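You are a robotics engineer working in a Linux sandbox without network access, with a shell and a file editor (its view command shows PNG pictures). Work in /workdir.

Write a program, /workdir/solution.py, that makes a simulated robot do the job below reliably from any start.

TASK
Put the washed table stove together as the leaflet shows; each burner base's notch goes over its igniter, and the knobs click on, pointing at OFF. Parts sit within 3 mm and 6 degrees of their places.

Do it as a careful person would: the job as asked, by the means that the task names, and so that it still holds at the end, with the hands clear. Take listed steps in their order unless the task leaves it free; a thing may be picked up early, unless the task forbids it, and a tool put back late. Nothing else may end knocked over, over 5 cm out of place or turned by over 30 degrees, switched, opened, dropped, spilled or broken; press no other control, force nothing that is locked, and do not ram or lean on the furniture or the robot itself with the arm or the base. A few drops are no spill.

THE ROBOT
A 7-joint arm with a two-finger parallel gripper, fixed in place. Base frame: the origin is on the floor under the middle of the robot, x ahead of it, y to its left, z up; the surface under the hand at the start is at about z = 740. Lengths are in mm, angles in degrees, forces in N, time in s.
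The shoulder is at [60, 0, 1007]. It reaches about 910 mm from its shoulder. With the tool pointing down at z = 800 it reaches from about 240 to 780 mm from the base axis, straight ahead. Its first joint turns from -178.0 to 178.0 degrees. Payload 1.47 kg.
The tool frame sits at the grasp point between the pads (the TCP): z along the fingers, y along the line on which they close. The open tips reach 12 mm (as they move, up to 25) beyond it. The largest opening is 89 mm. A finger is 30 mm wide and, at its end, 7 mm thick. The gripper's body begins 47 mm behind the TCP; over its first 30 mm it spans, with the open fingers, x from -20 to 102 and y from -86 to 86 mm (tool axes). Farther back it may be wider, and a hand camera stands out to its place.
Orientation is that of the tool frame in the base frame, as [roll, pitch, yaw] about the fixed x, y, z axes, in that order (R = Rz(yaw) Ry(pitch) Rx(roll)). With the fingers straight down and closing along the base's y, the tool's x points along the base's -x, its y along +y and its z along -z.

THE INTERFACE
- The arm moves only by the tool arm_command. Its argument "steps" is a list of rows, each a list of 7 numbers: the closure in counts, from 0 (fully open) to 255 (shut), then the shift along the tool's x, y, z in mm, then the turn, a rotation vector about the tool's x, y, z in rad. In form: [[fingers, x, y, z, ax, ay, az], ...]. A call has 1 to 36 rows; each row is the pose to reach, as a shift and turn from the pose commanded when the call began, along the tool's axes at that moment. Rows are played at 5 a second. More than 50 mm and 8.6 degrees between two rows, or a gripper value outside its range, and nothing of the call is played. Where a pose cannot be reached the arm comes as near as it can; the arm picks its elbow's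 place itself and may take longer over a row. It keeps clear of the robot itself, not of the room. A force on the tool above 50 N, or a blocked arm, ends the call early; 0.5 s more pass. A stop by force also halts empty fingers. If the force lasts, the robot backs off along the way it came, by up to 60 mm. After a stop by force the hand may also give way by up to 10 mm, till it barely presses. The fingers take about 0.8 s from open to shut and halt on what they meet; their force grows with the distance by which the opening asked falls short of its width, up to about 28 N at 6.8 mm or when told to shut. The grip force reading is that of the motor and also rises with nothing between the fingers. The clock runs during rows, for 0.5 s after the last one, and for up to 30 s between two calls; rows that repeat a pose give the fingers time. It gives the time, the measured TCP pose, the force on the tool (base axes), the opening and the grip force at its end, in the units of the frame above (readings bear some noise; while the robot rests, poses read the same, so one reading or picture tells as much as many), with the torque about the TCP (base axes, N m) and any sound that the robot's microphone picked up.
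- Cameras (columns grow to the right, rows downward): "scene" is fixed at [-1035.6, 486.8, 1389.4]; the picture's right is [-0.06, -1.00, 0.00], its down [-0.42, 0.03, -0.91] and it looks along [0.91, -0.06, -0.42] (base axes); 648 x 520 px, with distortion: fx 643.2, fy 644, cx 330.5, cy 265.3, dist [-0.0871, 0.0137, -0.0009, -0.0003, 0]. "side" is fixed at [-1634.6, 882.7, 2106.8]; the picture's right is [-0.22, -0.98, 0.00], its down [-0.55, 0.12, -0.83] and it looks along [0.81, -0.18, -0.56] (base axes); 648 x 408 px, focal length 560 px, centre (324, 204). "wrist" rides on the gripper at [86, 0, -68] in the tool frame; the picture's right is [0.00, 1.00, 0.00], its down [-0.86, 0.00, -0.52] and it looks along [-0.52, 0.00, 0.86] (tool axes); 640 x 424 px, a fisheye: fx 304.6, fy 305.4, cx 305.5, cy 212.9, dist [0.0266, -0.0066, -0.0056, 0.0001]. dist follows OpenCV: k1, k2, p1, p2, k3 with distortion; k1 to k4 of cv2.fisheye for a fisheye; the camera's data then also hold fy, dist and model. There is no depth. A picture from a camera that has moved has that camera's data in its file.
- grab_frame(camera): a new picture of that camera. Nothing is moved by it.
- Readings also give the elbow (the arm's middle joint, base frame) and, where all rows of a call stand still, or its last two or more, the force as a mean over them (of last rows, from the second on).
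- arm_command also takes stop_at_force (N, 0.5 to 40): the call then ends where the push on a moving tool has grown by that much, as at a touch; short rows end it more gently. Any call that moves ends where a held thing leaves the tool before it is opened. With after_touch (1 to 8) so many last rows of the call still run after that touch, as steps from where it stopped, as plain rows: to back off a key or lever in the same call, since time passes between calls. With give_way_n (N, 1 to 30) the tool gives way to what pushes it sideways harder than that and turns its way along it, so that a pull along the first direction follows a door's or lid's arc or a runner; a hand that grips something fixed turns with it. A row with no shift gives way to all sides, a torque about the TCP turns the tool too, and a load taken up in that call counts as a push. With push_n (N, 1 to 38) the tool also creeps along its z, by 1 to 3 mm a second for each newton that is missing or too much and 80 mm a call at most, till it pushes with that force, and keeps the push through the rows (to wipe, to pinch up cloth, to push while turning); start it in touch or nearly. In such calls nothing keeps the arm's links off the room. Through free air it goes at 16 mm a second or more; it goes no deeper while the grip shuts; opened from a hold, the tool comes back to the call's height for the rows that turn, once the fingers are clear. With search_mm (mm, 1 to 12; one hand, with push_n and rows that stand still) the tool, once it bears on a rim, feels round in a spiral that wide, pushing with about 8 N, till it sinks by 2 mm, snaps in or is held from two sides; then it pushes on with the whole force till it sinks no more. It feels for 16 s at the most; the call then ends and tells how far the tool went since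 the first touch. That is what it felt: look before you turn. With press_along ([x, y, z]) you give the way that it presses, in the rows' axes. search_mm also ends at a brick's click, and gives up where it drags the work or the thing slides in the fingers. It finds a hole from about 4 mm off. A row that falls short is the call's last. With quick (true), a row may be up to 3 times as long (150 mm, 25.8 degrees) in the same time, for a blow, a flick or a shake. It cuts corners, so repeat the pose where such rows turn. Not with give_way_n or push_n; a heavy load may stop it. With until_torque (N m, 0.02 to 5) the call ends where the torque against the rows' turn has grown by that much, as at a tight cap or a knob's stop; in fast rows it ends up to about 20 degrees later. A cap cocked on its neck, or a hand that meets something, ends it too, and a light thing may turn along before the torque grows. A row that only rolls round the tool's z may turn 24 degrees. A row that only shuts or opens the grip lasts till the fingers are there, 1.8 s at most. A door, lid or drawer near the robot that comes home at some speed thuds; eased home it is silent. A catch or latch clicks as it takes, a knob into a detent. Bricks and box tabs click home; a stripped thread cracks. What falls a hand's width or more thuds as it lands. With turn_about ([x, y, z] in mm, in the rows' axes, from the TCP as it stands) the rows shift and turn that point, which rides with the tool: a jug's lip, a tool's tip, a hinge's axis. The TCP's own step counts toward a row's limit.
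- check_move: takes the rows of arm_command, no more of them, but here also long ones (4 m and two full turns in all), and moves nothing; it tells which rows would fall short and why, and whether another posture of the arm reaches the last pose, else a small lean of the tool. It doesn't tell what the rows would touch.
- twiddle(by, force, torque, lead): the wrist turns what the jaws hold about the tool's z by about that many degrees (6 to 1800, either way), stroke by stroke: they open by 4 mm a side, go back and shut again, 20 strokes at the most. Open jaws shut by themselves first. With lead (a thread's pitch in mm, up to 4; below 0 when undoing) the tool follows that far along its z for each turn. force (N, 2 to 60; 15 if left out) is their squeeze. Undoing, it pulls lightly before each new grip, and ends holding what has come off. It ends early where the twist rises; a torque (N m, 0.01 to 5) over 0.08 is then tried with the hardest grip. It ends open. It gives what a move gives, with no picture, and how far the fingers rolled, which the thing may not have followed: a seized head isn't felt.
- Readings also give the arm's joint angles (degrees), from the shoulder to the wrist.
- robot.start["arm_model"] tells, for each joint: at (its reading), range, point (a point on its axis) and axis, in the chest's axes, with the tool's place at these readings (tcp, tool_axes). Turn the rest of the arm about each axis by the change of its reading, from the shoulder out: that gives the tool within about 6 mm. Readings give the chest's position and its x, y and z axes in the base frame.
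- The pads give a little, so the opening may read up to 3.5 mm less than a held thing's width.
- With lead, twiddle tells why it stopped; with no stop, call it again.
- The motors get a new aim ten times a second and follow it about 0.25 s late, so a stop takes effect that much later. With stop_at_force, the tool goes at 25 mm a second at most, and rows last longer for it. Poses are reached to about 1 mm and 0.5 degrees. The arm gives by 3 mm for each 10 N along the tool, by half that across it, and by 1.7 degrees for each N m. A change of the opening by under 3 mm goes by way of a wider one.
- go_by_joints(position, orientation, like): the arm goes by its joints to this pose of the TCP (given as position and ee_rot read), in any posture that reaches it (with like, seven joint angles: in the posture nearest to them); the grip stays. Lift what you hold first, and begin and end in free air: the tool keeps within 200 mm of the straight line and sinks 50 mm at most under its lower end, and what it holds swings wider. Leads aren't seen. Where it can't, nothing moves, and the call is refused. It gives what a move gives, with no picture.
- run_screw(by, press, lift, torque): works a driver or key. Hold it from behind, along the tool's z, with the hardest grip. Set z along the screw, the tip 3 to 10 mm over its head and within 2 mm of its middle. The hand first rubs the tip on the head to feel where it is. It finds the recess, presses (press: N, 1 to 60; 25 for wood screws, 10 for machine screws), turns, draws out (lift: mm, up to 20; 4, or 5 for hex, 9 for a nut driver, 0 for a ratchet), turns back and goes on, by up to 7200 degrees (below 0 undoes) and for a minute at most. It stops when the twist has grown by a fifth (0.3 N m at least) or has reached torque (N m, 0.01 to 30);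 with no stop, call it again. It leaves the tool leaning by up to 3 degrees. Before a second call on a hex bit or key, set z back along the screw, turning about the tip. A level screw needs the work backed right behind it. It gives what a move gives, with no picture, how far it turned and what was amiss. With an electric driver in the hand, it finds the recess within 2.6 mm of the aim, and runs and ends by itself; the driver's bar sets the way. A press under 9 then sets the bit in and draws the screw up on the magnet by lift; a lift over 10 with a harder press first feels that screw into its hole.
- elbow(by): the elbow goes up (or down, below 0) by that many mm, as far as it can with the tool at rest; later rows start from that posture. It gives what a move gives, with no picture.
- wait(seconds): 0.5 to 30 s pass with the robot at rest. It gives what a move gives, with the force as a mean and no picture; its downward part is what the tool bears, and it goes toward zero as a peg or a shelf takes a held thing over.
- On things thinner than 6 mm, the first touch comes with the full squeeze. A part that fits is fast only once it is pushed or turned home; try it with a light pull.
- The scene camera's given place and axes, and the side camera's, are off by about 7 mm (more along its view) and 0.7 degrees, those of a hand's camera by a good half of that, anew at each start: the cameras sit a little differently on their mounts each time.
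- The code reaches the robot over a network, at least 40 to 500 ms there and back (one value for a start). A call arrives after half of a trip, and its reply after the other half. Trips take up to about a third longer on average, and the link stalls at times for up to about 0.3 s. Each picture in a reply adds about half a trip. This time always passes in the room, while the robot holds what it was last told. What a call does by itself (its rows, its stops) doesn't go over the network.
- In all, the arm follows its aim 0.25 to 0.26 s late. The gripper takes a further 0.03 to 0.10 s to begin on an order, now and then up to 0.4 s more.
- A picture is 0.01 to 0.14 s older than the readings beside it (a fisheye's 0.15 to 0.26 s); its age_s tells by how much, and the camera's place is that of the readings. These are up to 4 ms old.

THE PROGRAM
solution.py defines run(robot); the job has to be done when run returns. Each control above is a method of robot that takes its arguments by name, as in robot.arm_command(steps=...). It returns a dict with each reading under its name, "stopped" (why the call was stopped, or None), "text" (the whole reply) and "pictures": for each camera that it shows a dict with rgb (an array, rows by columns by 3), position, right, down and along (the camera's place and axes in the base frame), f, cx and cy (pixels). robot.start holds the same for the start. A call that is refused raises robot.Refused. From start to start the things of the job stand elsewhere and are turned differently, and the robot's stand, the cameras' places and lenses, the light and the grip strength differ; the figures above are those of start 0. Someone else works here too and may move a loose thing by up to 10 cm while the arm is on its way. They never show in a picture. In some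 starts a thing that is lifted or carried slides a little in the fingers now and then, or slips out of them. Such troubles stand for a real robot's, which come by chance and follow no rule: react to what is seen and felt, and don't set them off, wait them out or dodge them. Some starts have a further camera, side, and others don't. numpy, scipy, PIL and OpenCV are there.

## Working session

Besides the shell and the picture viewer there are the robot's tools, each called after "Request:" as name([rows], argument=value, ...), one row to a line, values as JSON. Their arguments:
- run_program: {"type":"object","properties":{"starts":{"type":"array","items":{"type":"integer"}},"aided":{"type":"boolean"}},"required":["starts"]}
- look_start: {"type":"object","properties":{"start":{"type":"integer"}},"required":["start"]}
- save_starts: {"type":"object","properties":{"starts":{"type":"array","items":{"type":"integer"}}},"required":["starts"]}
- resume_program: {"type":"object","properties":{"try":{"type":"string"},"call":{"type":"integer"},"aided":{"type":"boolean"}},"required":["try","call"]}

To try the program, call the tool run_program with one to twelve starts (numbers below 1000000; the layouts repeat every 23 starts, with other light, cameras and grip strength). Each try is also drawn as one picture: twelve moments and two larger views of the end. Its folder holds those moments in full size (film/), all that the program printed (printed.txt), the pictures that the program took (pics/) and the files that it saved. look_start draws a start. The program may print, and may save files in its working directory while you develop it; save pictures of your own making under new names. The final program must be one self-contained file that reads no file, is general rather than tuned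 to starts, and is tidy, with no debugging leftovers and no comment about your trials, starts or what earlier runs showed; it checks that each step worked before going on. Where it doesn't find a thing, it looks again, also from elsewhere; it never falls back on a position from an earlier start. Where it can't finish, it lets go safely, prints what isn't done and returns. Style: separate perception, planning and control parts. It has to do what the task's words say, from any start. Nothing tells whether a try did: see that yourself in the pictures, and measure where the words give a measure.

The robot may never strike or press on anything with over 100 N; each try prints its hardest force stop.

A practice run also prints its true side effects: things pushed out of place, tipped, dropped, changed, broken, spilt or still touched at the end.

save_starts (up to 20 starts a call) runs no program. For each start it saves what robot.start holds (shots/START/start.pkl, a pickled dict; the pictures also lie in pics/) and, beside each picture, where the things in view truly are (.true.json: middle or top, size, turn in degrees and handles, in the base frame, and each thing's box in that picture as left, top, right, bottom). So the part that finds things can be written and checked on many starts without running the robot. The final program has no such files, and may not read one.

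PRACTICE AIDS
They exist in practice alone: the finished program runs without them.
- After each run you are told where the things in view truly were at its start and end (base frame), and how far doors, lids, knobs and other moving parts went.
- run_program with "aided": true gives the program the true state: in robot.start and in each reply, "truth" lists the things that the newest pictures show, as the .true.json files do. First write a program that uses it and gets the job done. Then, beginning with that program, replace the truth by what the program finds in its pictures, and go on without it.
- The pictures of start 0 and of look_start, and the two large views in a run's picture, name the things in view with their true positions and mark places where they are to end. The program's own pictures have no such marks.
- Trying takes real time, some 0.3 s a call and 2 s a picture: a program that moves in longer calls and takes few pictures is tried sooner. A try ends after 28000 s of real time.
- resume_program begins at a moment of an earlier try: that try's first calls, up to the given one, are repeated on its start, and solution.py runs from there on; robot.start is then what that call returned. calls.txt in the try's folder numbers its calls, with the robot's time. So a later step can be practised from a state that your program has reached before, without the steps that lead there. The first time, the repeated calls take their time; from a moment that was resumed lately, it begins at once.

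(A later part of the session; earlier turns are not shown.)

Request:
run_program(starts=[307,308,309,310,311,312,313,315,316,317,320])

```text
start 307: the program ran to its end; ended at 570 s after 303 calls; force stops 0; side effects: none; picture: runs/032_start307/film.png
truly, at the start (base frame, mm): table stove middle [431.0, -403.0, 783.0], turned -135.0 degrees; drip pan middle [658.0, -1.0, 755.0], turned -12.0 degrees; large burner base middle [579.0, -184.0, 756.0], turned -160.0 degrees; large flame ring middle [399.0, -184.0, 746.0], turned 108.0 degrees; large burner cap middle [699.0, -304.0, 755.0], turned -135.0 degrees; wire grate middle [764.0, -171.0, 773.0], turned -135.0 degrees; drip pan middle [51.0, -613.0, 755.0], turned 8.0 degrees; small burner base middle [213.0, -551.0, 756.0], turned -110.0 degrees; small flame ring middle [273.0, -611.0, 754.0], turned -135.0 degrees; small burner cap middle [332.0, -670.0, 755.0], turned -135.0 degrees; wire grate middle [203.0, -825.0, 770.0], turned -6.0 degrees; gas knob middle [518.0, -88.0, 760.0], turned 65.0 degrees; gas knob middle [187.0, -489.0, 760.0], turned -133.0 degrees; large burner board middle [679.0, -149.0, 744.0], turned -135.0 degrees
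truly, at the end (base frame, mm): table stove middle [431.0, -403.0, 783.0], turned -135.0 degrees; drip pan middle [513.0, -347.0, 813.0], turned -41.0 degrees; large burner base middle [513.0, -347.0, 820.0], turned -136.0 degrees; large flame ring middle [514.0, -347.0, 829.0], turned 136.0 degrees; large burner cap middle [515.0, -347.0, 836.0], turned -150.0 degrees; wire grate middle [514.0, -347.0, 831.0], turned -135.0 degrees; drip pan middle [374.0, -485.0, 813.0], turned 37.0 degrees; small burner base middle [375.0, -485.0, 820.0], turned -135.0 degrees; small flame ring middle [375.0, -485.0, 829.0], turned -71.0 degrees; small burner cap middle [375.0, -484.0, 836.0], turned -105.0 degrees; wire grate middle [375.0, -485.0, 831.0], turned 45.0 degrees; gas knob middle [428.0, -262.0, 821.0], turned -129.0 degrees; gas knob middle [290.0, -400.0, 821.0], turned -135.0 degrees; table stove leaflet middle [654.0, -617.0, 873.0], turned -127.0 degrees; small burner board middle [177.0, -651.0, 744.0], turned -135.0 degrees; large burner board middle [679.0, -149.0, 744.0], turned -135.0 degrees
Trouble with the right drip pan: it is no longer where it was.
The stove is put together.

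start 308: the program ran to its end; ended at 531 s after 299 calls; force stops 0; side effects: none; picture: runs/032_start308/film.png
truly, at the start (base frame, mm): table stove middle [367.0, 396.0, 783.0], turned -45.0 degrees; drip pan middle [-13.0, 570.0, 755.0], turned -17.0 degrees; large burner base middle [149.0, 544.0, 756.0], turned -70.0 degrees; large flame ring middle [209.0, 604.0, 754.0], turned -45.0 degrees; large burner cap middle [269.0, 663.0, 755.0], turned -45.0 degrees; wire grate middle [135.0, 729.0, 773.0], turned -45.0 degrees; drip pan middle [598.0, -37.0, 755.0], turned -73.0 degrees; small burner base middle [524.0, 196.0, 756.0], turned -20.0 degrees; small flame ring middle [706.0, 330.0, 746.0], turned -165.0 degrees; small burner cap middle [635.0, 297.0, 755.0], turned -45.0 degrees; wire grate middle [779.0, 158.0, 771.0], turned 168.0 degrees; gas knob middle [124.0, 392.0, 752.0], turned 75.0 degrees; gas knob middle [472.0, 93.0, 760.0], turned -16.0 degrees; small burner board middle [615.0, 141.0, 744.0], turned -45.0 degrees
truly, at the end (base frame, mm): table stove middle [367.0, 396.0, 783.0], turned -45.0 degrees; drip pan middle [311.0, 478.0, 813.0], turned -48.0 degrees; large burner base middle [310.0, 478.0, 820.0], turned -45.0 degrees; large flame ring middle [310.0, 478.0, 829.0], turned -91.0 degrees; large burner cap middle [311.0, 478.0, 836.0], turned -61.0 degrees; wire grate middle [312.0, 479.0, 831.0], turned -45.0 degrees; drip pan middle [450.0, 339.0, 813.0], turned -27.0 degrees; small burner base middle [450.0, 339.0, 820.0], turned -45.0 degrees; small flame ring middle [449.0, 339.0, 829.0], turned 176.0 degrees; small burner cap middle [449.0, 338.0, 836.0], turned -30.0 degrees; wire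 grate middle [449.0, 340.0, 831.0], turned 135.0 degrees; gas knob middle [226.0, 393.0, 821.0], turned -46.0 degrees; gas knob middle [365.0, 255.0, 821.0], turned -45.0 degrees; table stove leaflet middle [572.0, 595.0, 873.0], turned -44.0 degrees; large burner board middle [113.0, 643.0, 744.0], turned -45.0 degrees; small burner board middle [615.0, 141.0, 744.0], turned -45.0 degrees
Trouble with the right drip pan: the arm was stopped in row 7: the held thing left the tool; the commanded pose is now the measured one.
The stove is put together.

start 309: the program ran to its end; ended at 521 s after 292 calls; force stops 0; side effects: none; picture: runs/032_start309/film.png
truly, at the start (base frame, mm): table stove middle [539.0, 20.0, 783.0], turned -90.0 degrees; drip pan middle [397.0, 432.0, 755.0], turned 91.0 degrees; large burner base middle [450.0, 284.0, 756.0], turned 65.0 degrees; large flame ring middle [575.0, 279.0, 754.0], turned -90.0 degrees; large burner cap middle [659.0, 279.0, 755.0], turned -90.0 degrees; wire grate middle [611.0, 420.0, 773.0], turned -90.0 degrees; drip pan middle [410.0, -367.0, 755.0], turned -35.0 degrees; small burner base middle [482.0, -240.0, 756.0], turned -139.0 degrees; small flame ring middle [360.0, -107.0, 746.0], turned -89.0 degrees; small burner cap middle [763.0, -236.0, 747.0], turned -147.0 degrees; wire grate middle [645.0, -473.0, 771.0], turned -129.0 degrees; gas knob middle [359.0, 217.0, 752.0], turned -106.0 degrees; gas knob middle [380.0, -238.0, 760.0], turned -137.0 degrees
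truly, at the end (base frame, mm): table stove middle [539.0, 20.0, 783.0], turned -90.0 degrees; drip pan middle [558.0, 119.0, 813.0], turned 47.0 degrees; large burner base middle [558.0, 119.0, 820.0], turned -90.0 degrees; large flame ring middle [558.0, 118.0, 829.0], turned -155.0 degrees; large burner cap middle [558.0, 119.0, 836.0], turned -104.0 degrees; wire grate middle [557.0, 119.0, 831.0], turned -90.0 degrees; drip pan middle [557.0, -78.0, 813.0], turned 10.0 degrees; small burner base middle [557.0, -78.0, 820.0], turned -90.0 degrees; small flame ring middle [558.0, -77.0, 829.0], turned 76.0 degrees; small burner cap middle [558.0, -78.0, 836.0], turned -28.0 degrees; wire grate middle [558.0, -76.0, 831.0], turned -90.0 degrees; gas knob middle [438.0, 118.0, 821.0], turned -90.0 degrees; gas knob middle [438.0, -78.0, 821.0], turned -90.0 degrees; table stove leaflet middle [821.0, 26.0, 873.0], turned -87.0 degrees; large burner board middle [535.0, 375.0, 744.0], turned -90.0 degrees; small burner board middle [535.0, -335.0, 744.0], turned -90.0 degrees
Trouble with the left large burner cap: it is no longer where it was.
The stove is put together.

start 310: the program ran to its end; ended at 635 s after 304 calls; force stops 0; side effects: none; picture: runs/032_start310/film.png
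truly, at the start (base frame, mm): table stove middle [332.0, 431.0, 783.0], turned -45.0 degrees; drip pan middle [-70.0, 627.0, 755.0], turned -154.0 degrees; large burner base middle [114.0, 579.0, 756.0], turned -70.0 degrees; large flame ring middle [174.0, 639.0, 754.0], turned -45.0 degrees; large burner cap middle [233.0, 699.0, 755.0], turned -45.0 degrees; wire grate middle [100.0, 764.0, 773.0], turned -45.0 degrees; drip pan middle [580.0, -4.0, 755.0], turned -19.0 degrees; small burner base middle [472.0, 164.0, 756.0], turned 152.0 degrees; small flame ring middle [295.0, 215.0, 746.0], turned 135.0 degrees; small burner cap middle [654.0, 395.0, 747.0], turned 129.0 degrees; wire grate middle [689.0, 211.0, 773.0], turned 15.0 degrees; gas knob middle [34.0, 472.0, 756.0], turned -41.0 degrees; gas knob middle [391.0, 124.0, 757.0], turned 19.0 degrees
truly, at the end (base frame, mm): table stove middle [332.0, 431.0, 783.0], turned -45.0 degrees; drip pan middle [275.0, 513.0, 813.0], turned 176.0 degrees; large burner base middle [275.0, 513.0, 820.0], turned -45.0 degrees; large flame ring middle [275.0, 513.0, 829.0], turned -90.0 degrees; large burner cap middle [275.0, 513.0, 836.0], turned 37.0 degrees; wire grate middle [276.0, 513.0, 831.0], turned 45.0 degrees; drip pan middle [415.0, 375.0, 813.0], turned 27.0 degrees; small burner base middle [414.0, 375.0, 820.0], turned -45.0 degrees; small flame ring middle [414.0, 375.0, 829.0], turned 165.0 degrees; small burner cap middle [414.0, 375.0, 836.0], turned -111.0 degrees; wire grate middle [413.0, 375.0, 831.0], turned 45.0 degrees; gas knob middle [191.0, 429.0, 821.0], turned -45.0 degrees; gas knob middle [330.0, 290.0, 821.0], turned -45.0 degrees; table stove leaflet middle [523.0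, 622.0, 873.0], turned -45.0 degrees; large burner board middle [78.0, 679.0, 744.0], turned -45.0 degrees; small burner board middle [580.0, 177.0, 744.0], turned -45.0 degrees
Trouble with the left large burner cap: the arm was stopped in row 8: the held thing left the tool; the commanded pose is now the measured one.
The stove is put together.

start 311: the program ran to its end; ended at 570 s after 304 calls; force stops 0; side effects: none; picture: runs/032_start311/film.png
truly, at the start (base frame, mm): table stove middle [346.0, 383.0, 783.0], turned -44.0 degrees; drip pan middle [-5.0, 593.0, 755.0], turned 82.0 degrees; large burner base middle [121.0, 537.0, 756.0], turned -47.0 degrees; large flame ring middle [209.0, 604.0, 754.0], turned -45.0 degrees; large burner cap middle [269.0, 663.0, 755.0], turned -45.0 degrees; wire grate middle [135.0, 729.0, 773.0], turned -45.0 degrees; drip pan middle [615.0, 1.0, 755.0], turned -82.0 degrees; small burner base middle [520.0, 101.0, 756.0], turned -17.0 degrees; small flame ring middle [595.0, 240.0, 754.0], turned 167.0 degrees; small burner cap middle [635.0, 297.0, 755.0], turned -45.0 degrees; wire grate middle [756.0, 163.0, 772.0], turned -66.0 degrees; gas knob middle [93.0, 465.0, 760.0], turned 139.0 degrees; gas knob middle [428.0, 104.0, 760.0], turned 169.0 degrees; small burner board middle [615.0, 141.0, 744.0], turned -45.0 degrees
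truly, at the end (base frame, mm): table stove middle [346.0, 383.0, 783.0], turned -44.0 degrees; drip pan middle [289.0, 465.0, 813.0], turned 53.0 degrees; large burner base middle [288.0, 465.0, 820.0], turned -44.0 degrees; large flame ring middle [289.0, 465.0, 829.0], turned -104.0 degrees; large burner cap middle [288.0, 465.0, 836.0], turned -44.0 degrees; wire grate middle [288.0, 465.0, 831.0], turned -44.0 degrees; drip pan middle [430.0, 328.0, 813.0], turned -51.0 degrees; small burner base middle [429.0, 329.0, 820.0], turned -45.0 degrees; small flame ring middle [430.0, 328.0, 829.0], turned -177.0 degrees; small burner cap middle [429.0, 327.0, 836.0], turned 0.0 degrees; wire grate middle [430.0, 328.0, 831.0], turned -44.0 degrees; gas knob middle [205.0, 379.0, 821.0], turned -44.0 degrees; gas knob middle [346.0, 242.0, 821.0], turned -44.0 degrees; table stove leaflet middle [617.0, 589.0, 873.0], turned -39.0 degrees; large burner board middle [113.0, 643.0, 744.0], turned -45.0 degrees; small burner board middle [615.0, 141.0, 744.0], turned -45.0 degrees
Trouble with the right small burner cap: the arm was stopped in row 7: the held thing left the tool; the commanded pose is now the measured one.
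The stove is put together.

start 312: the program ran to its end; ended at 532 s after 280 calls; force stops 0; side effects: none; picture: runs/032_start312/film.png
truly, at the start (base frame, mm): table stove middle [540.0, 120.0, 783.0], turned -90.0 degrees; drip pan middle [441.0, 515.0, 755.0], turned -90.0 degrees; large burner base middle [490.0, 379.0, 756.0], turned -115.0 degrees; large flame ring middle [575.0, 379.0, 754.0], turned -90.0 degrees; large burner cap middle [659.0, 379.0, 755.0], turned -90.0 degrees; wire grate middle [611.0, 520.0, 773.0], turned -90.0 degrees; drip pan middle [522.0, -353.0, 755.0], turned 86.0 degrees; small burner base middle [522.0, -146.0, 756.0], turned -19.0 degrees; small flame ring middle [408.0, -172.0, 754.0], turned -174.0 degrees; small burner cap middle [659.0, -139.0, 755.0], turned -90.0 degrees; wire grate middle [702.0, -278.0, 772.0], turned 65.0 degrees; gas knob middle [354.0, 374.0, 752.0], turned -154.0 degrees; gas knob middle [372.0, -31.0, 752.0], turned -170.0 degrees; small burner board middle [535.0, -235.0, 744.0], turned -90.0 degrees
truly, at the end (base frame, mm): table stove middle [539.0, 120.0, 783.0], turned -90.0 degrees; drip pan middle [559.0, 218.0, 813.0], turned -120.0 degrees; large burner base middle [558.0, 218.0, 820.0], turned -90.0 degrees; large flame ring middle [558.0, 218.0, 829.0], turned -137.0 degrees; large burner cap middle [558.0, 218.0, 836.0], turned -90.0 degrees; wire grate middle [559.0, 218.0, 831.0], turned -90.0 degrees; drip pan middle [558.0, 23.0, 813.0], turned 132.0 degrees; small burner base middle [557.0, 22.0, 820.0], turned -90.0 degrees; small flame ring middle [558.0, 22.0, 829.0], turned -143.0 degrees; small burner cap middle [558.0, 22.0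, 836.0], turned -45.0 degrees; wire grate middle [557.0, 22.0, 831.0], turned 90.0 degrees; gas knob middle [438.0, 218.0, 821.0], turned -90.0 degrees; gas knob middle [438.0, 22.0, 821.0], turned -92.0 degrees; table stove leaflet middle [848.0, 99.0, 873.0], turned -81.0 degrees; large burner board middle [535.0, 475.0, 744.0], turned -90.0 degrees; small burner board middle [535.0, -235.0, 744.0], turned -90.0 degrees
The stove is put together.

start 313: the program ran to its end; ended at 498 s after 291 calls; force stops 0; side effects: none; picture: runs/032_start313/film.png
truly, at the start (base frame, mm): table stove middle [438.0, 396.0, 783.0], turned -45.0 degrees; drip pan middle [43.0, 599.0, 755.0], turned 127.0 degrees; large burner base middle [220.0, 544.0, 756.0], turned -70.0 degrees; large flame ring middle [280.0, 604.0, 754.0], turned -45.0 degrees; large burner cap middle [339.0, 663.0, 755.0], turned -45.0 degrees; wire grate middle [206.0, 729.0, 773.0], turned -45.0 degrees; drip pan middle [639.0, 31.0, 755.0], turned -39.0 degrees; small burner base middle [608.0, 177.0, 756.0], turned -17.0 degrees; small flame ring middle [557.0, 114.0, 754.0], turned 3.0 degrees; small burner cap middle [721.0, 201.0, 755.0], turned -6.0 degrees; wire grate middle [856.0, 157.0, 771.0], turned 137.0 degrees; gas knob middle [136.0, 472.0, 760.0], turned 42.0 degrees; gas knob middle [397.0, 199.0, 752.0], turned 149.0 degrees; large burner board middle [184.0, 643.0, 744.0], turned -45.0 degrees
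truly, at the end (base frame, mm): table stove middle [438.0, 396.0, 783.0], turned -45.0 degrees; drip pan middle [383.0, 478.0, 813.0], turned 97.0 degrees; large burner base middle [382.0, 478.0, 820.0], turned -45.0 degrees; large flame ring middle [382.0, 479.0, 829.0], turned -105.0 degrees; large burner cap middle [383.0, 478.0, 836.0], turned -75.0 degrees; wire grate middle [381.0, 479.0, 831.0], turned -45.0 degrees; drip pan middle [521.0, 340.0, 813.0], turned -9.0 degrees; small burner base middle [520.0, 339.0, 820.0], turned -45.0 degrees; small flame ring middle [519.0, 339.0, 829.0], turned 33.0 degrees; small burner cap middle [520.0, 340.0, 836.0], turned 24.0 degrees; wire grate middle [521.0, 339.0, 831.0], turned 135.0 degrees; gas knob middle [297.0, 393.0, 821.0], turned -45.0 degrees; gas knob middle [436.0, 255.0, 821.0], turned -45.0 degrees; table stove leaflet middle [634.0, 587.0, 873.0], turned -46.0 degrees; large burner board middle [184.0, 643.0, 744.0], turned -45.0 degrees; small burner board middle [710.0, 146.0, 744.0], turned -42.0 degrees
Trouble with the left drip pan: it is no longer where it was.
The stove is put together.

start 315: the program ran to its end; ended at 714 s after 300 calls; force stops 0; side effects: none; picture: runs/032_start315/film.png
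truly, at the start (base frame, mm): table stove middle [297.0, 396.0, 783.0], turned -45.0 degrees; drip pan middle [-52.0, 605.0, 755.0], turned -45.0 degrees; large burner base middle [99.0, 548.0, 756.0], turned 45.0 degrees; large flame ring middle [139.0, 604.0, 754.0], turned -45.0 degrees; large burner cap middle [198.0, 663.0, 755.0], turned -45.0 degrees; wire grate middle [64.0, 729.0, 773.0], turned -45.0 degrees; drip pan middle [558.0, -2.0, 755.0], turned -167.0 degrees; small burner base middle [445.0, 177.0, 756.0], turned -20.0 degrees; small flame ring middle [505.0, 238.0, 754.0], turned -45.0 degrees; small burner cap middle [564.0, 297.0, 755.0], turned -45.0 degrees; wire grate middle [696.0, 234.0, 772.0], turned 155.0 degrees; gas knob middle [-4.0, 511.0, 760.0], turned 105.0 degrees; gas knob middle [479.0, 118.0, 760.0], turned -140.0 degrees; large burner board middle [42.0, 643.0, 744.0], turned -45.0 degrees
truly, at the end (base frame, mm): table stove middle [297.0, 396.0, 783.0], turned -45.0 degrees; drip pan middle [240.0, 478.0, 813.0], turned -74.0 degrees; large burner base middle [241.0, 478.0, 820.0], turned -45.0 degrees; large flame ring middle [241.0, 478.0, 829.0], turned -90.0 degrees; large burner cap middle [241.0, 478.0, 836.0], turned -60.0 degrees; wire grate middle [64.0, 729.0, 773.0], turned -45.0 degrees; drip pan middle [380.0, 340.0, 813.0], turned -120.0 degrees; small burner base middle [379.0, 340.0, 820.0], turned -45.0 degrees; small flame ring middle [379.0, 340.0, 829.0], turned 15.0 degrees; small burner cap middle [564.0, 297.0, 755.0], turned -45.0 degrees; wire grate middle [696.0, 234.0, 772.0], turned 155.0 degrees; gas knob middle [-4.0, 511.0, 760.0], turned 105.0 degrees; gas knob middle [479.0,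 118.0, 760.0], turned -140.0 degrees; table stove leaflet middle [549.0, 565.0, 873.0], turned -37.0 degrees; small burner board middle [544.0, 141.0, 744.0], turned -45.0 degrees; large burner board middle [42.0, 643.0, 744.0], turned -45.0 degrees
Trouble with the right small burner cap: it is no longer where it was.
Trouble with the right small burner cap: it is no longer where it was.
Giving up: the right small burner cap was not found.
Not done: the right small burner cap, the left wire grate, the right wire grate, the left gas knob, the right gas knob.

start 316: the program ran to its end; ended at 539 s after 281 calls; force stops 0; side effects: none; picture: runs/032_start316/film.png
truly, at the start (base frame, mm): table stove middle [332.0, 431.0, 783.0], turned -45.0 degrees; drip pan middle [-45.0, 697.0, 755.0], turned -136.0 degrees; large burner base middle [61.0, 571.0, 756.0], turned -116.0 degrees; large flame ring middle [150.0, 621.0, 754.0], turned 128.0 degrees; large burner cap middle [233.0, 699.0, 755.0], turned -45.0 degrees; wire grate middle [100.0, 764.0, 773.0], turned -45.0 degrees; drip pan middle [517.0, 38.0, 755.0], turned 174.0 degrees; small burner base middle [463.0, 187.0, 756.0], turned -180.0 degrees; small flame ring middle [514.0, 271.0, 754.0], turned 39.0 degrees; small burner cap middle [597.0, 326.0, 755.0], turned -46.0 degrees; wire grate middle [704.0, 200.0, 773.0], turned 27.0 degrees; gas knob middle [7.0, 486.0, 752.0], turned -24.0 degrees; gas knob middle [379.0, 124.0, 757.0], turned 109.0 degrees
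truly, at the end (base frame, mm): table stove middle [332.0, 431.0, 783.0], turned -45.0 degrees; drip pan middle [275.0, 513.0, 813.0], turned -166.0 degrees; large burner base middle [276.0, 514.0, 820.0], turned -45.0 degrees; large flame ring middle [276.0, 514.0, 829.0], turned 83.0 degrees; large burner cap middle [275.0, 513.0, 836.0], turned -60.0 degrees; wire grate middle [276.0, 513.0, 831.0], turned 45.0 degrees; drip pan middle [415.0, 375.0, 813.0], turned -142.0 degrees; small burner base middle [414.0, 375.0, 820.0], turned -45.0 degrees; small flame ring middle [414.0, 375.0, 829.0], turned 129.0 degrees; small burner cap middle [414.0, 374.0, 836.0], turned -16.0 degrees; wire grate middle [415.0, 374.0, 831.0], turned 135.0 degrees; gas knob middle [191.0, 428.0, 821.0], turned -45.0 degrees; gas knob middle [330.0, 290.0, 821.0], turned -47.0 degrees; table stove leaflet middle [550.0, 660.0, 873.0], turned -40.0 degrees; large burner board middle [78.0, 679.0, 744.0], turned -45.0 degrees; small burner board middle [575.0, 170.0, 744.0], turned -46.0 degrees
The stove is put together.

start 317: the program ran to its end; ended at 520 s after 282 calls; force stops 0; side effects: none; picture: runs/032_start317/film.png
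truly, at the start (base frame, mm): table stove middle [261.0, 431.0, 783.0], turned -45.0 degrees; drip pan middle [-110.0, 610.0, 755.0], turned -123.0 degrees; large burner base middle [43.0, 579.0, 756.0], turned -70.0 degrees; large flame ring middle [103.0, 639.0, 754.0], turned -45.0 degrees; large burner cap middle [163.0, 699.0, 755.0], turned -45.0 degrees; wire grate middle [29.0, 764.0, 773.0], turned -45.0 degrees; drip pan middle [468.0, 44.0, 755.0], turned 115.0 degrees; small burner base middle [417.0, 174.0, 756.0], turned 49.0 degrees; small flame ring middle [184.0, 248.0, 746.0], turned 34.0 degrees; small burner cap middle [529.0, 332.0, 755.0], turned -45.0 degrees; wire grate middle [691.0, 181.0, 770.0], turned 146.0 degrees; gas knob middle [-34.0, 476.0, 757.0], turned -111.0 degrees; gas knob middle [289.0, 168.0, 752.0], turned 65.0 degrees; small burner board middle [509.0, 177.0, 744.0], turned -45.0 degrees; table stove leaflet middle [464.0, 639.0, 873.0], turned -46.0 degrees
truly, at the end (base frame, mm): table stove middle [261.0, 431.0, 783.0], turned -45.0 degrees; drip pan middle [205.0, 514.0, 813.0], turned -153.0 degrees; large burner base middle [205.0, 513.0, 820.0], turned -45.0 degrees; large flame ring middle [205.0, 514.0, 829.0], turned -76.0 degrees; large burner cap middle [206.0, 514.0, 836.0], turned -46.0 degrees; wire grate middle [206.0, 514.0, 831.0], turned -45.0 degrees; drip pan middle [343.0, 375.0, 813.0], turned 160.0 degrees; small burner base middle [343.0, 375.0, 820.0], turned -45.0 degrees; small flame ring middle [343.0, 375.0, 829.0], turned -113.0 degrees; small burner cap middle [343.0, 374.0, 836.0], turned -15.0 degrees; wire grate middle [344.0, 374.0, 831.0], turned -135.0 degrees; gas knob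 middle [120.0, 429.0, 821.0], turned -45.0 degrees; gas knob middle [259.0, 290.0, 821.0], turned -45.0 degrees; table stove leaflet middle [464.0, 639.0, 873.0], turned -46.0 degrees; large burner board middle [7.0, 679.0, 744.0], turned -45.0 degrees; small burner board middle [509.0, 177.0, 744.0], turned -45.0 degrees
The stove is put together.

start 320: the program ran to its end; ended at 487 s after 281 calls; force stops 0; side effects: none; picture: runs/032_start320/film.png
truly, at the start (base frame, mm): table stove middle [342.0, 444.0, 783.0], turned -43.0 degrees; drip pan middle [-23.0, 706.0, 755.0], turned -58.0 degrees; large burner base middle [128.0, 601.0, 756.0], turned 143.0 degrees; large flame ring middle [209.0, 675.0, 754.0], turned -45.0 degrees; large burner cap middle [269.0, 734.0, 755.0], turned -45.0 degrees; wire grate middle [135.0, 800.0, 773.0], turned -45.0 degrees; drip pan middle [629.0, 182.0, 755.0], turned 33.0 degrees; small burner base middle [515.0, 248.0, 756.0], turned -20.0 degrees; small flame ring middle [564.0, 51.0, 754.0], turned 96.0 degrees; small burner cap middle [615.0, 362.0, 755.0], turned 161.0 degrees; wire grate middle [755.0, 313.0, 772.0], turned -140.0 degrees; gas knob middle [63.0, 513.0, 756.0], turned -4.0 degrees; gas knob middle [477.0, 139.0, 760.0], turned 6.0 degrees; large burner board middle [113.0, 714.0, 744.0], turned -45.0 degrees
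truly, at the end (base frame, mm): table stove middle [342.0, 444.0, 783.0], turned -43.0 degrees; drip pan middle [282.0, 524.0, 813.0], turned -86.0 degrees; large burner base middle [282.0, 524.0, 820.0], turned -43.0 degrees; large flame ring middle [283.0, 524.0, 829.0], turned -89.0 degrees; large burner cap middle [282.0, 524.0, 836.0], turned -43.0 degrees; wire grate middle [281.0, 524.0, 831.0], turned -42.0 degrees; drip pan middle [427.0, 391.0, 813.0], turned 64.0 degrees; small burner base middle [427.0, 391.0, 820.0], turned -42.0 degrees; small flame ring middle [426.0, 390.0, 829.0], turned 128.0 degrees; small burner cap middle [426.0, 391.0, 836.0], turned -166.0 degrees; wire grate middle [427.0, 391.0, 831.0], turned -132.0 degrees; gas knob middle [201.0, 435.0, 821.0], turned -43.0 degrees; gas knob middle [345.0, 303.0, 821.0], turned -43.0 degrees; table stove leaflet middle [578.0, 670.0, 873.0], turned -45.0 degrees; large burner board middle [113.0, 714.0, 744.0], turned -45.0 degrees; small burner board middle [615.0, 212.0, 744.0], turned -45.0 degrees
The stove is put together.
```

View /workdir/runs/032_start315/film.png

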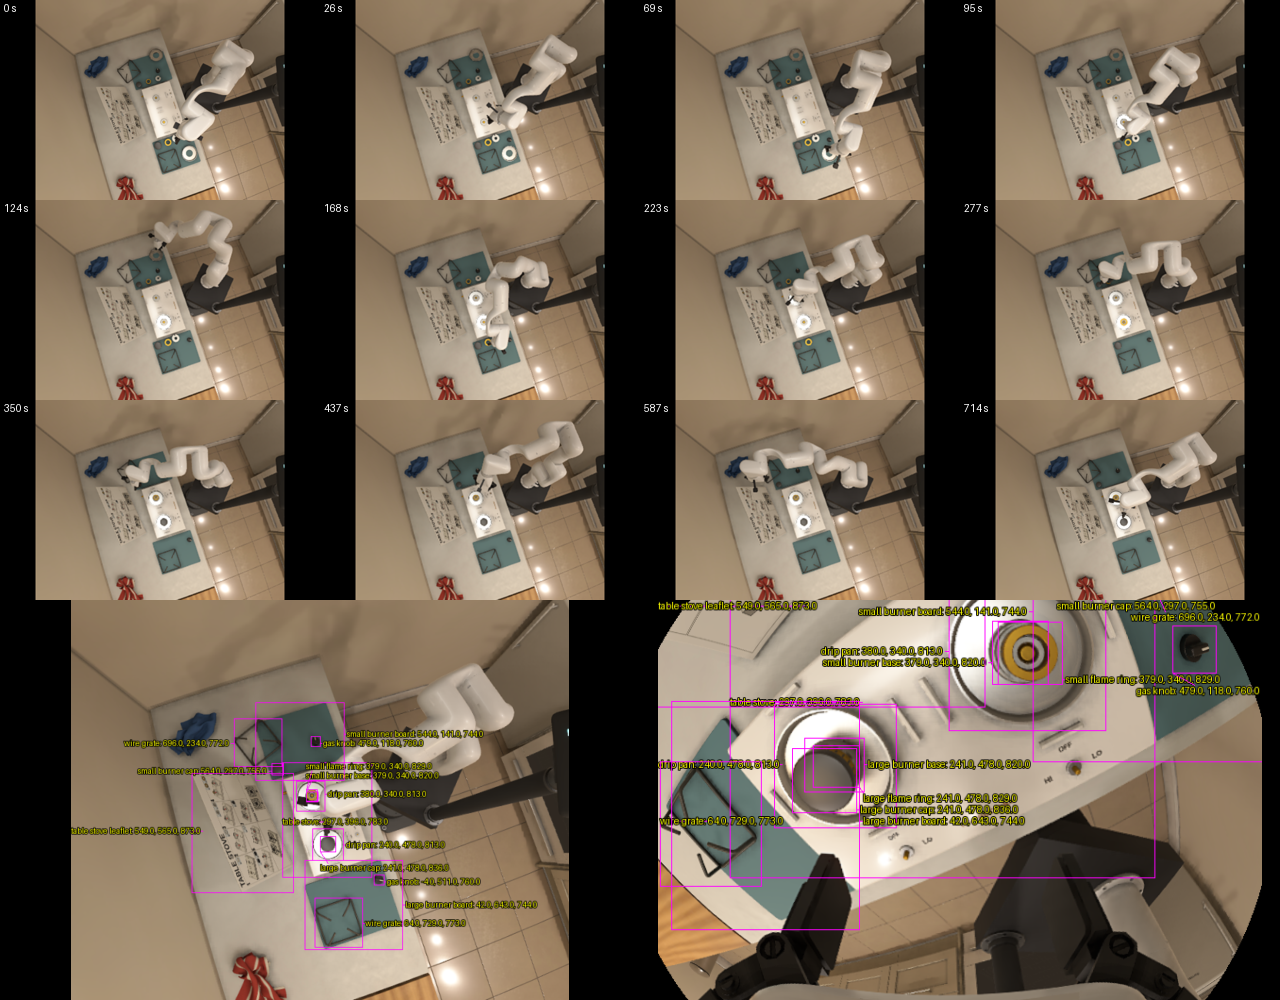

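```bash
cd /workdir && wc -l src/*.py && cat src/a_head.py && ls runs/032_start315 runs/032_start315/pics | head -120
```

```text
  274 src/a_head.py
  749 src/b_percept.py
  366 src/c_plan.py
  152 src/d_control.py
  518 src/e_job.py
 2059 total
"""Puts the table stove together: pans, burner bases, flame rings, caps, grates, knobs.

Perception fits outline models of the parts to the wrist camera's pictures, planning picks
views, grasps and paths that are in reach and clear, control moves the arm, and the job at
the end ties them together. Lengths are in mm, angles in degrees, poses are 4 x 4 matrices.
"""
import itertools
from collections import Counter
from contextlib import suppress
from dataclasses import dataclass, field

import cv2
import numpy as np
from scipy.spatial.transform import Rotation

# ======================================================================================
# Geometry
# ======================================================================================

X, Y, Z = np.eye(3)


def shift(x=0.0, y=0.0, z=0.0):
    pose = np.eye(4)
    pose[:3, 3] = x, y, z
    return pose


def spin(vector):
    """The turn about a rotation vector that is given in degrees."""
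    pose = np.eye(4)
    pose[:3, :3] = cv2.Rodrigues(np.radians(np.asarray(vector, float)))[0]
    return pose


def inverse(pose):
    return np.linalg.inv(pose)


def apply(pose, points):
    return np.asarray(points, float) @ pose[:3, :3].T + pose[:3, 3]


def wrap(angle, period=360.0):
    return (angle + period / 2) % period - period / 2


def unit(vectors):
    return vectors / (np.linalg.norm(vectors, axis=-1, keepdims=True) + 1e-12)


def radial(angles):
    a = np.radians(angles)
    return np.stack([np.cos(a), np.sin(a), np.zeros_like(a)], -1)


def bearing(vector):
    return float(np.degrees(np.arctan2(vector[1], vector[0])))


def turn_vector(pose):
    return Rotation.from_matrix(pose[:3, :3]).as_rotvec(degrees=True)


def tilt_and_yaw(pose):
    """Splits an upright pose's turn into a level rotation vector and a turn about the vertical."""
    axis = np.cross(Z, pose[:3, 2])
    tilt = unit(axis) * np.degrees(np.arctan2(np.linalg.norm(axis), pose[2, 2]))
    return tilt, bearing((spin(-tilt) @ pose)[:3, 0])


def tilt_of(pose):
    return float(np.degrees(np.arccos(np.clip(pose[2, 2], -1, 1))))


def level_pose(point, yaw):
    return shift(*point) @ spin(Z * yaw)


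def moved_to(pose, point):
    return shift(*(np.asarray(point) - pose[:3, 3])) @ pose


def apart(a, b):
    return float(np.linalg.norm(a[:2, 3] - b[:2, 3]))


def grid(xs, ys, z):
    x, y = np.meshgrid(xs, ys)
    return np.stack([x, y, np.full_like(x, z, dtype=float)], -1)


def box_corners(box):
    return np.array(list(itertools.product(*zip(*box))), float)


# ======================================================================================
# What the things and the hand measure
# ======================================================================================


@dataclass(frozen=True)
class Kind:
    """A sort of part. Its frame is at the middle of its foot, x toward its notch or pointer."""
    name: str
    family: str
    radius: float
    height: float
    bore: float = 0.0
    seat: float = 0.0       # height of its foot over the stove's top, once in place
    lead_in: float = 0.0    # height over that seat at which it begins to engage
    period: float = 0.0     # the turn after which it looks the same; 0 if it is round


PAN = Kind("drip pan", "pan", 59.5, 14, 27.2, 0, 20)
LARGE_BASE = Kind("large burner base", "base", 29.1, 17, 11, 5, 15, 360)
SMALL_BASE = Kind("small burner base", "base", 23.1, 17, 8.5, 5, 15, 360)
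LARGE_RING = Kind("large flame ring", "ring", 26.8, 12, 16.5, 17, 5)
SMALL_RING = Kind("small flame ring", "ring", 20.8, 12, 14, 17, 5)
LARGE_CAP = Kind("large burner cap", "cap", 28.9, 14, 0, 23, 6)
SMALL_CAP = Kind("small burner cap", "cap", 22.9, 14, 0, 23, 6)
GRATE = Kind("wire grate", "grate", 108, 50, 0, 0, 8, 90)
KNOB = Kind("gas knob", "knob", 18, 24, 0, 3, 10, 360)
KINDS = (PAN, LARGE_BASE, SMALL_BASE, LARGE_RING, SMALL_RING, LARGE_CAP, SMALL_CAP, GRATE, KNOB)

BASE_BODY, NOTCH_DEPTH, NOTCH_HALF = 12.2, 8.0, 3.7
CAP_SPIGOT = 6.0
KNOB_SKIRT, KNOB_BAR, KNOB_STRIPE = 10.0, (17.0, 6.0), 25.0
PAN_LIP, PAN_PINCH = 7.0, 56.6
WIRE, GRATE_HALF, PRONG_HEIGHT, PRONG_TIP = 3.35, 74.0, 46.4, 34.0
GRATE_WIRES = np.array([apply(spin(Z * (45 + 90 * k)), ends) for k in range(4) for ends in (
    [(104.6, 0, 3.5), (0, 104.6, 3.5)],
    [(104.6, 0, 3.5), (97.5, 0, 40)],
    [(97.5, 0, 40), (86, 0, PRONG_HEIGHT)],
    [(86, 0, PRONG_HEIGHT), (PRONG_TIP, 0, PRONG_HEIGHT)])])

# The stove's frame lies in its top, midway between the jets: x to the small burner, y to OFF.
STOVE_HEIGHT, STOVE_X, STOVE_Y = 66.0, (-200.0, 200.0), (-146.0, 94.0)
BURNER_X, JET_RADII, STEM_Y = (-98.0, 98.0), (9.75, 7.27), -120.0
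RIB_FACES, RIB_HEIGHT = np.array([-84.0, -78.0, 78.0, 84.0]), 5.0
BOARD_HEIGHT = 8.0
# The leaflet is a card stand behind the stove; its frame is at the middle of its front edge.
LEAFLET_HALF, LEAFLET_HEIGHT, LEAFLET_SLOPE = 210.0, 265.0, 0.5
TABLE_GUESS = 740.0

TOOL_DOWN = np.diag([1.0, -1.0, -1.0, 1.0])
FULL_OPENING = 89.0
CAMERA_PLACE, CAMERA_SLANT = np.array([86.5, 0.0, -67.7]), 31.1


def tip_reach(opening):
    """How far the fingertips stand beyond the TCP; they swing on links of 55 mm."""
    return float(np.sqrt(55.0 ** 2 - (opening / 2 - 9.0) ** 2) - 30.0)


def finger_boxes(opening):
    """Boxes, as low and high corners in the tool frame, that enclose both fingers."""
    tip, pad = tip_reach(opening), opening / 2
    boxes = []
    for half, thick, start, end in ((15, 7.5, 0, 14), (15, 13, 14, 30), (16, 21, 30, 46), (18, 36, 46, 75)):
        boxes.append([(-half, pad, tip - end), (half, pad + thick, tip - start)])
        boxes.append([(-half, -pad - thick, tip - end), (half, -pad, tip - start)])
    return np.array(boxes, float)


HAND_BOXES = np.array([[(-20, -86, -110), (20, 86, -47)],
                       [(0, -24, -125), (104, 24, -47)],
                       [(-45, -62, -290), (45, 62, -77)]], float)


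def kind_cloud(kind):
    """Points on a part's surface, in its own frame."""
    if kind is GRATE:
        steps = np.linspace(0, 1, 24)[:, None, None]
        axes = (GRATE_WIRES[:, 0] * (1 - steps) + GRATE_WIRES[:, 1] * steps).reshape(-1, 3)
        return np.vstack([axes + WIRE * way for way in (X, -X, Y, -Y, Z)] + [axes - WIRE * Z])
    ring = radial(np.arange(0, 360, 5.0 if kind is PAN else 10.0))
    if kind is KNOB:
        bar = grid(np.linspace(-KNOB_BAR[0], KNOB_BAR[0], 6), (-KNOB_BAR[1], KNOB_BAR[1]), kind.height)
        return np.vstack([ring * kind.radius, ring * kind.radius + KNOB_SKIRT * Z, bar.reshape(-1, 3)])
    if kind is PAN:
        return np.vstack([ring * kind.radius + kind.height * Z, ring * kind.radius + 4 * Z, ring * 42 + 3 * Z])
    shoulder = BASE_BODY if kind.family == "base" else kind.height
    foot = CAP_SPIGOT if kind.family == "cap" else 0
    return np.vstack([ring * kind.radius + foot * Z, ring * kind.radius + shoulder * Z,
                      ring * 15 + kind.height * Z, ring * 14])


CLOUDS = {kind: kind_cloud(kind) for kind in KINDS}


@dataclass(eq=False)
class Part:
    kind: Kind
    pose: np.ndarray
    support: float = 1.0
    side: int = None    # the burner that it has been put on

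    @property
    def middle(self):
        return apply(self.pose, Z * self.kind.height / 2)


@dataclass(eq=False)
class Scene:
    """What is known of the table: the stove, the parts, the boards that they dry on, and the leaflet."""
    stove: np.ndarray
    white: np.ndarray = field(default_factory=lambda: np.ones(3))
    parts: list = field(default_factory=list)
    boards: np.ndarray = field(default_factory=lambda: np.zeros((0, 3)))
    leaflet: np.ndarray = None

    @property
    def top(self):
        return self.stove[2, 3]

    @property
    def table(self):
        return self.top - STOVE_HEIGHT

    @property
    def back(self):
        return bearing(self.stove[:3, 1])

    @property
    def loose(self):
        return [part for part in self.parts if part.side is None]

    def still_loose(self, kind):
        """How many parts of this kind have yet to be put in place."""
        done = sum(part.kind is kind and part.side is not None for part in self.parts)
        return (2 if kind in (PAN, GRATE, KNOB) else 1) - done

    def side_of(self, point):
        return int(apply(inverse(self.stove), point)[0] > 0)

    def at(self, x, y, z=0.0):
        return apply(self.stove, (x, y, z))

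    def over_stove(self, points, margin=0.0):
        x, y, _ = np.moveaxis(apply(inverse(self.stove), points), -1, 0)
        return (np.abs(x) < STOVE_X[1] + margin) & (y > STOVE_Y[0] - margin) & (y < STOVE_Y[1] + margin)

    def hides(self, points, eye):
        """Which of the points the stove's body hides from an eye above it."""
        share = (self.top - points[..., 2:]) / np.maximum(eye[2] - points[..., 2:], 1.0)
        return (points[..., 2] < self.top - 20) & self.over_stove(points + share * (eye - points), 1.0)

    def fitted(self, family, side):
        """The part of this family that has been put on a burner, or None."""
        return next((part for part in self.parts if part.kind.family == family and part.side == side), None)

    def could_be_loose(self, seen):
        """Whether a part could lie where it seems to, and is not one that has been put in place already."""
        x, y, z = apply(inverse(self.stove), seen.pose[:3, 3])
        if self.over_stove(seen.middle):
            fitted = filter(None, (self.fitted(seen.kind.family, side) for side in (0, 1)))
            return -5 < z < 55 and not any(apart(seen.pose, part.pose) < 12 for part in fitted)
        on_leaflet = abs(x) < 190 and y > 205
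        return y > -260 and -20 < z + STOVE_HEIGHT < 30 and not on_leaflet

    def is_dubious(self, part):
        """Whether a loose part may be a mere likeness; a bare burner looks much like a base."""
        return part.support < (0.85 if self.over_stove(part.middle) else 0.65)

    def forget_loose(self, unwanted):
        self.parts = [part for part in self.parts if part.side is not None or not unwanted(part)]

    def move_stove(self, pose):
        for part in self.parts:
            if part.side is not None:
                part.pose = pose @ inverse(self.stove) @ part.pose
        self.stove = pose

runs/032_start315:
calls.txt
film
film.png
pics
printed.txt
solution.py

runs/032_start315/pics:
000_scene.json
000_scene.png
000_side.json
000_side.png
000_wrist.json
000_wrist.png
002_wrist.json
002_wrist.png
005_wrist.json
005_wrist.png
007_wrist.json
007_wrist.png
010_wrist.json
010_wrist.png
013_wrist.json
013_wrist.png
015_wrist.json
015_wrist.png
018_wrist.json
018_wrist.png
022_wrist.json
022_wrist.png
025_wrist.json
025_wrist.png
028_wrist.json
028_wrist.png
031_wrist.json
031_wrist.png
034_wrist.json
034_wrist.png
037_wrist.json
037_wrist.png
039_wrist.json
039_wrist.png
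045_wrist.json
045_wrist.png
049_wrist.json
049_wrist.png
055_wrist.json
055_wrist.png
058_wrist.json
058_wrist.png
060_wrist.json
060_wrist.png
063_wrist.json
063_wrist.png
065_wrist.json
065_wrist.png
070_wrist.json
070_wrist.png
074_wrist.json
074_wrist.png
080_wrist.json
080_wrist.png
082_wrist.json
082_wrist.png
085_wrist.json
085_wrist.png
087_wrist.json
087_wrist.png
091_wrist.json
091_wrist.png
095_wrist.json
095_wrist.png
099_wrist.json
099_wrist.png
105_wrist.json
105_wrist.png
107_wrist.json
107_wrist.png
110_wrist.json
110_wrist.png
112_wrist.json
112_wrist.png
117_wrist.json
117_wrist.png
120_wrist.json
120_wrist.png
126_wrist.json
126_wrist.png
128_wrist.json
128_wrist.png
130_wrist.json
130_wrist.png
133_wrist.json
133_wrist.png
138_wrist.json
138_wrist.png
141_wrist.json
141_wrist.png
148_wrist.json
148_wrist.png
150_wrist.json
150_wrist.png
152_wrist.json
152_wrist.png
155_wrist.json
155_wrist.png
159_wrist.json
159_wrist.png
162_wrist.json
162_wrist.png
169_wrist.json
169_wrist.png
171_wrist.json
171_wrist.png
174_wrist.json
174_wrist.png
176_wrist.json
176_wrist.png
180_wrist.json
```

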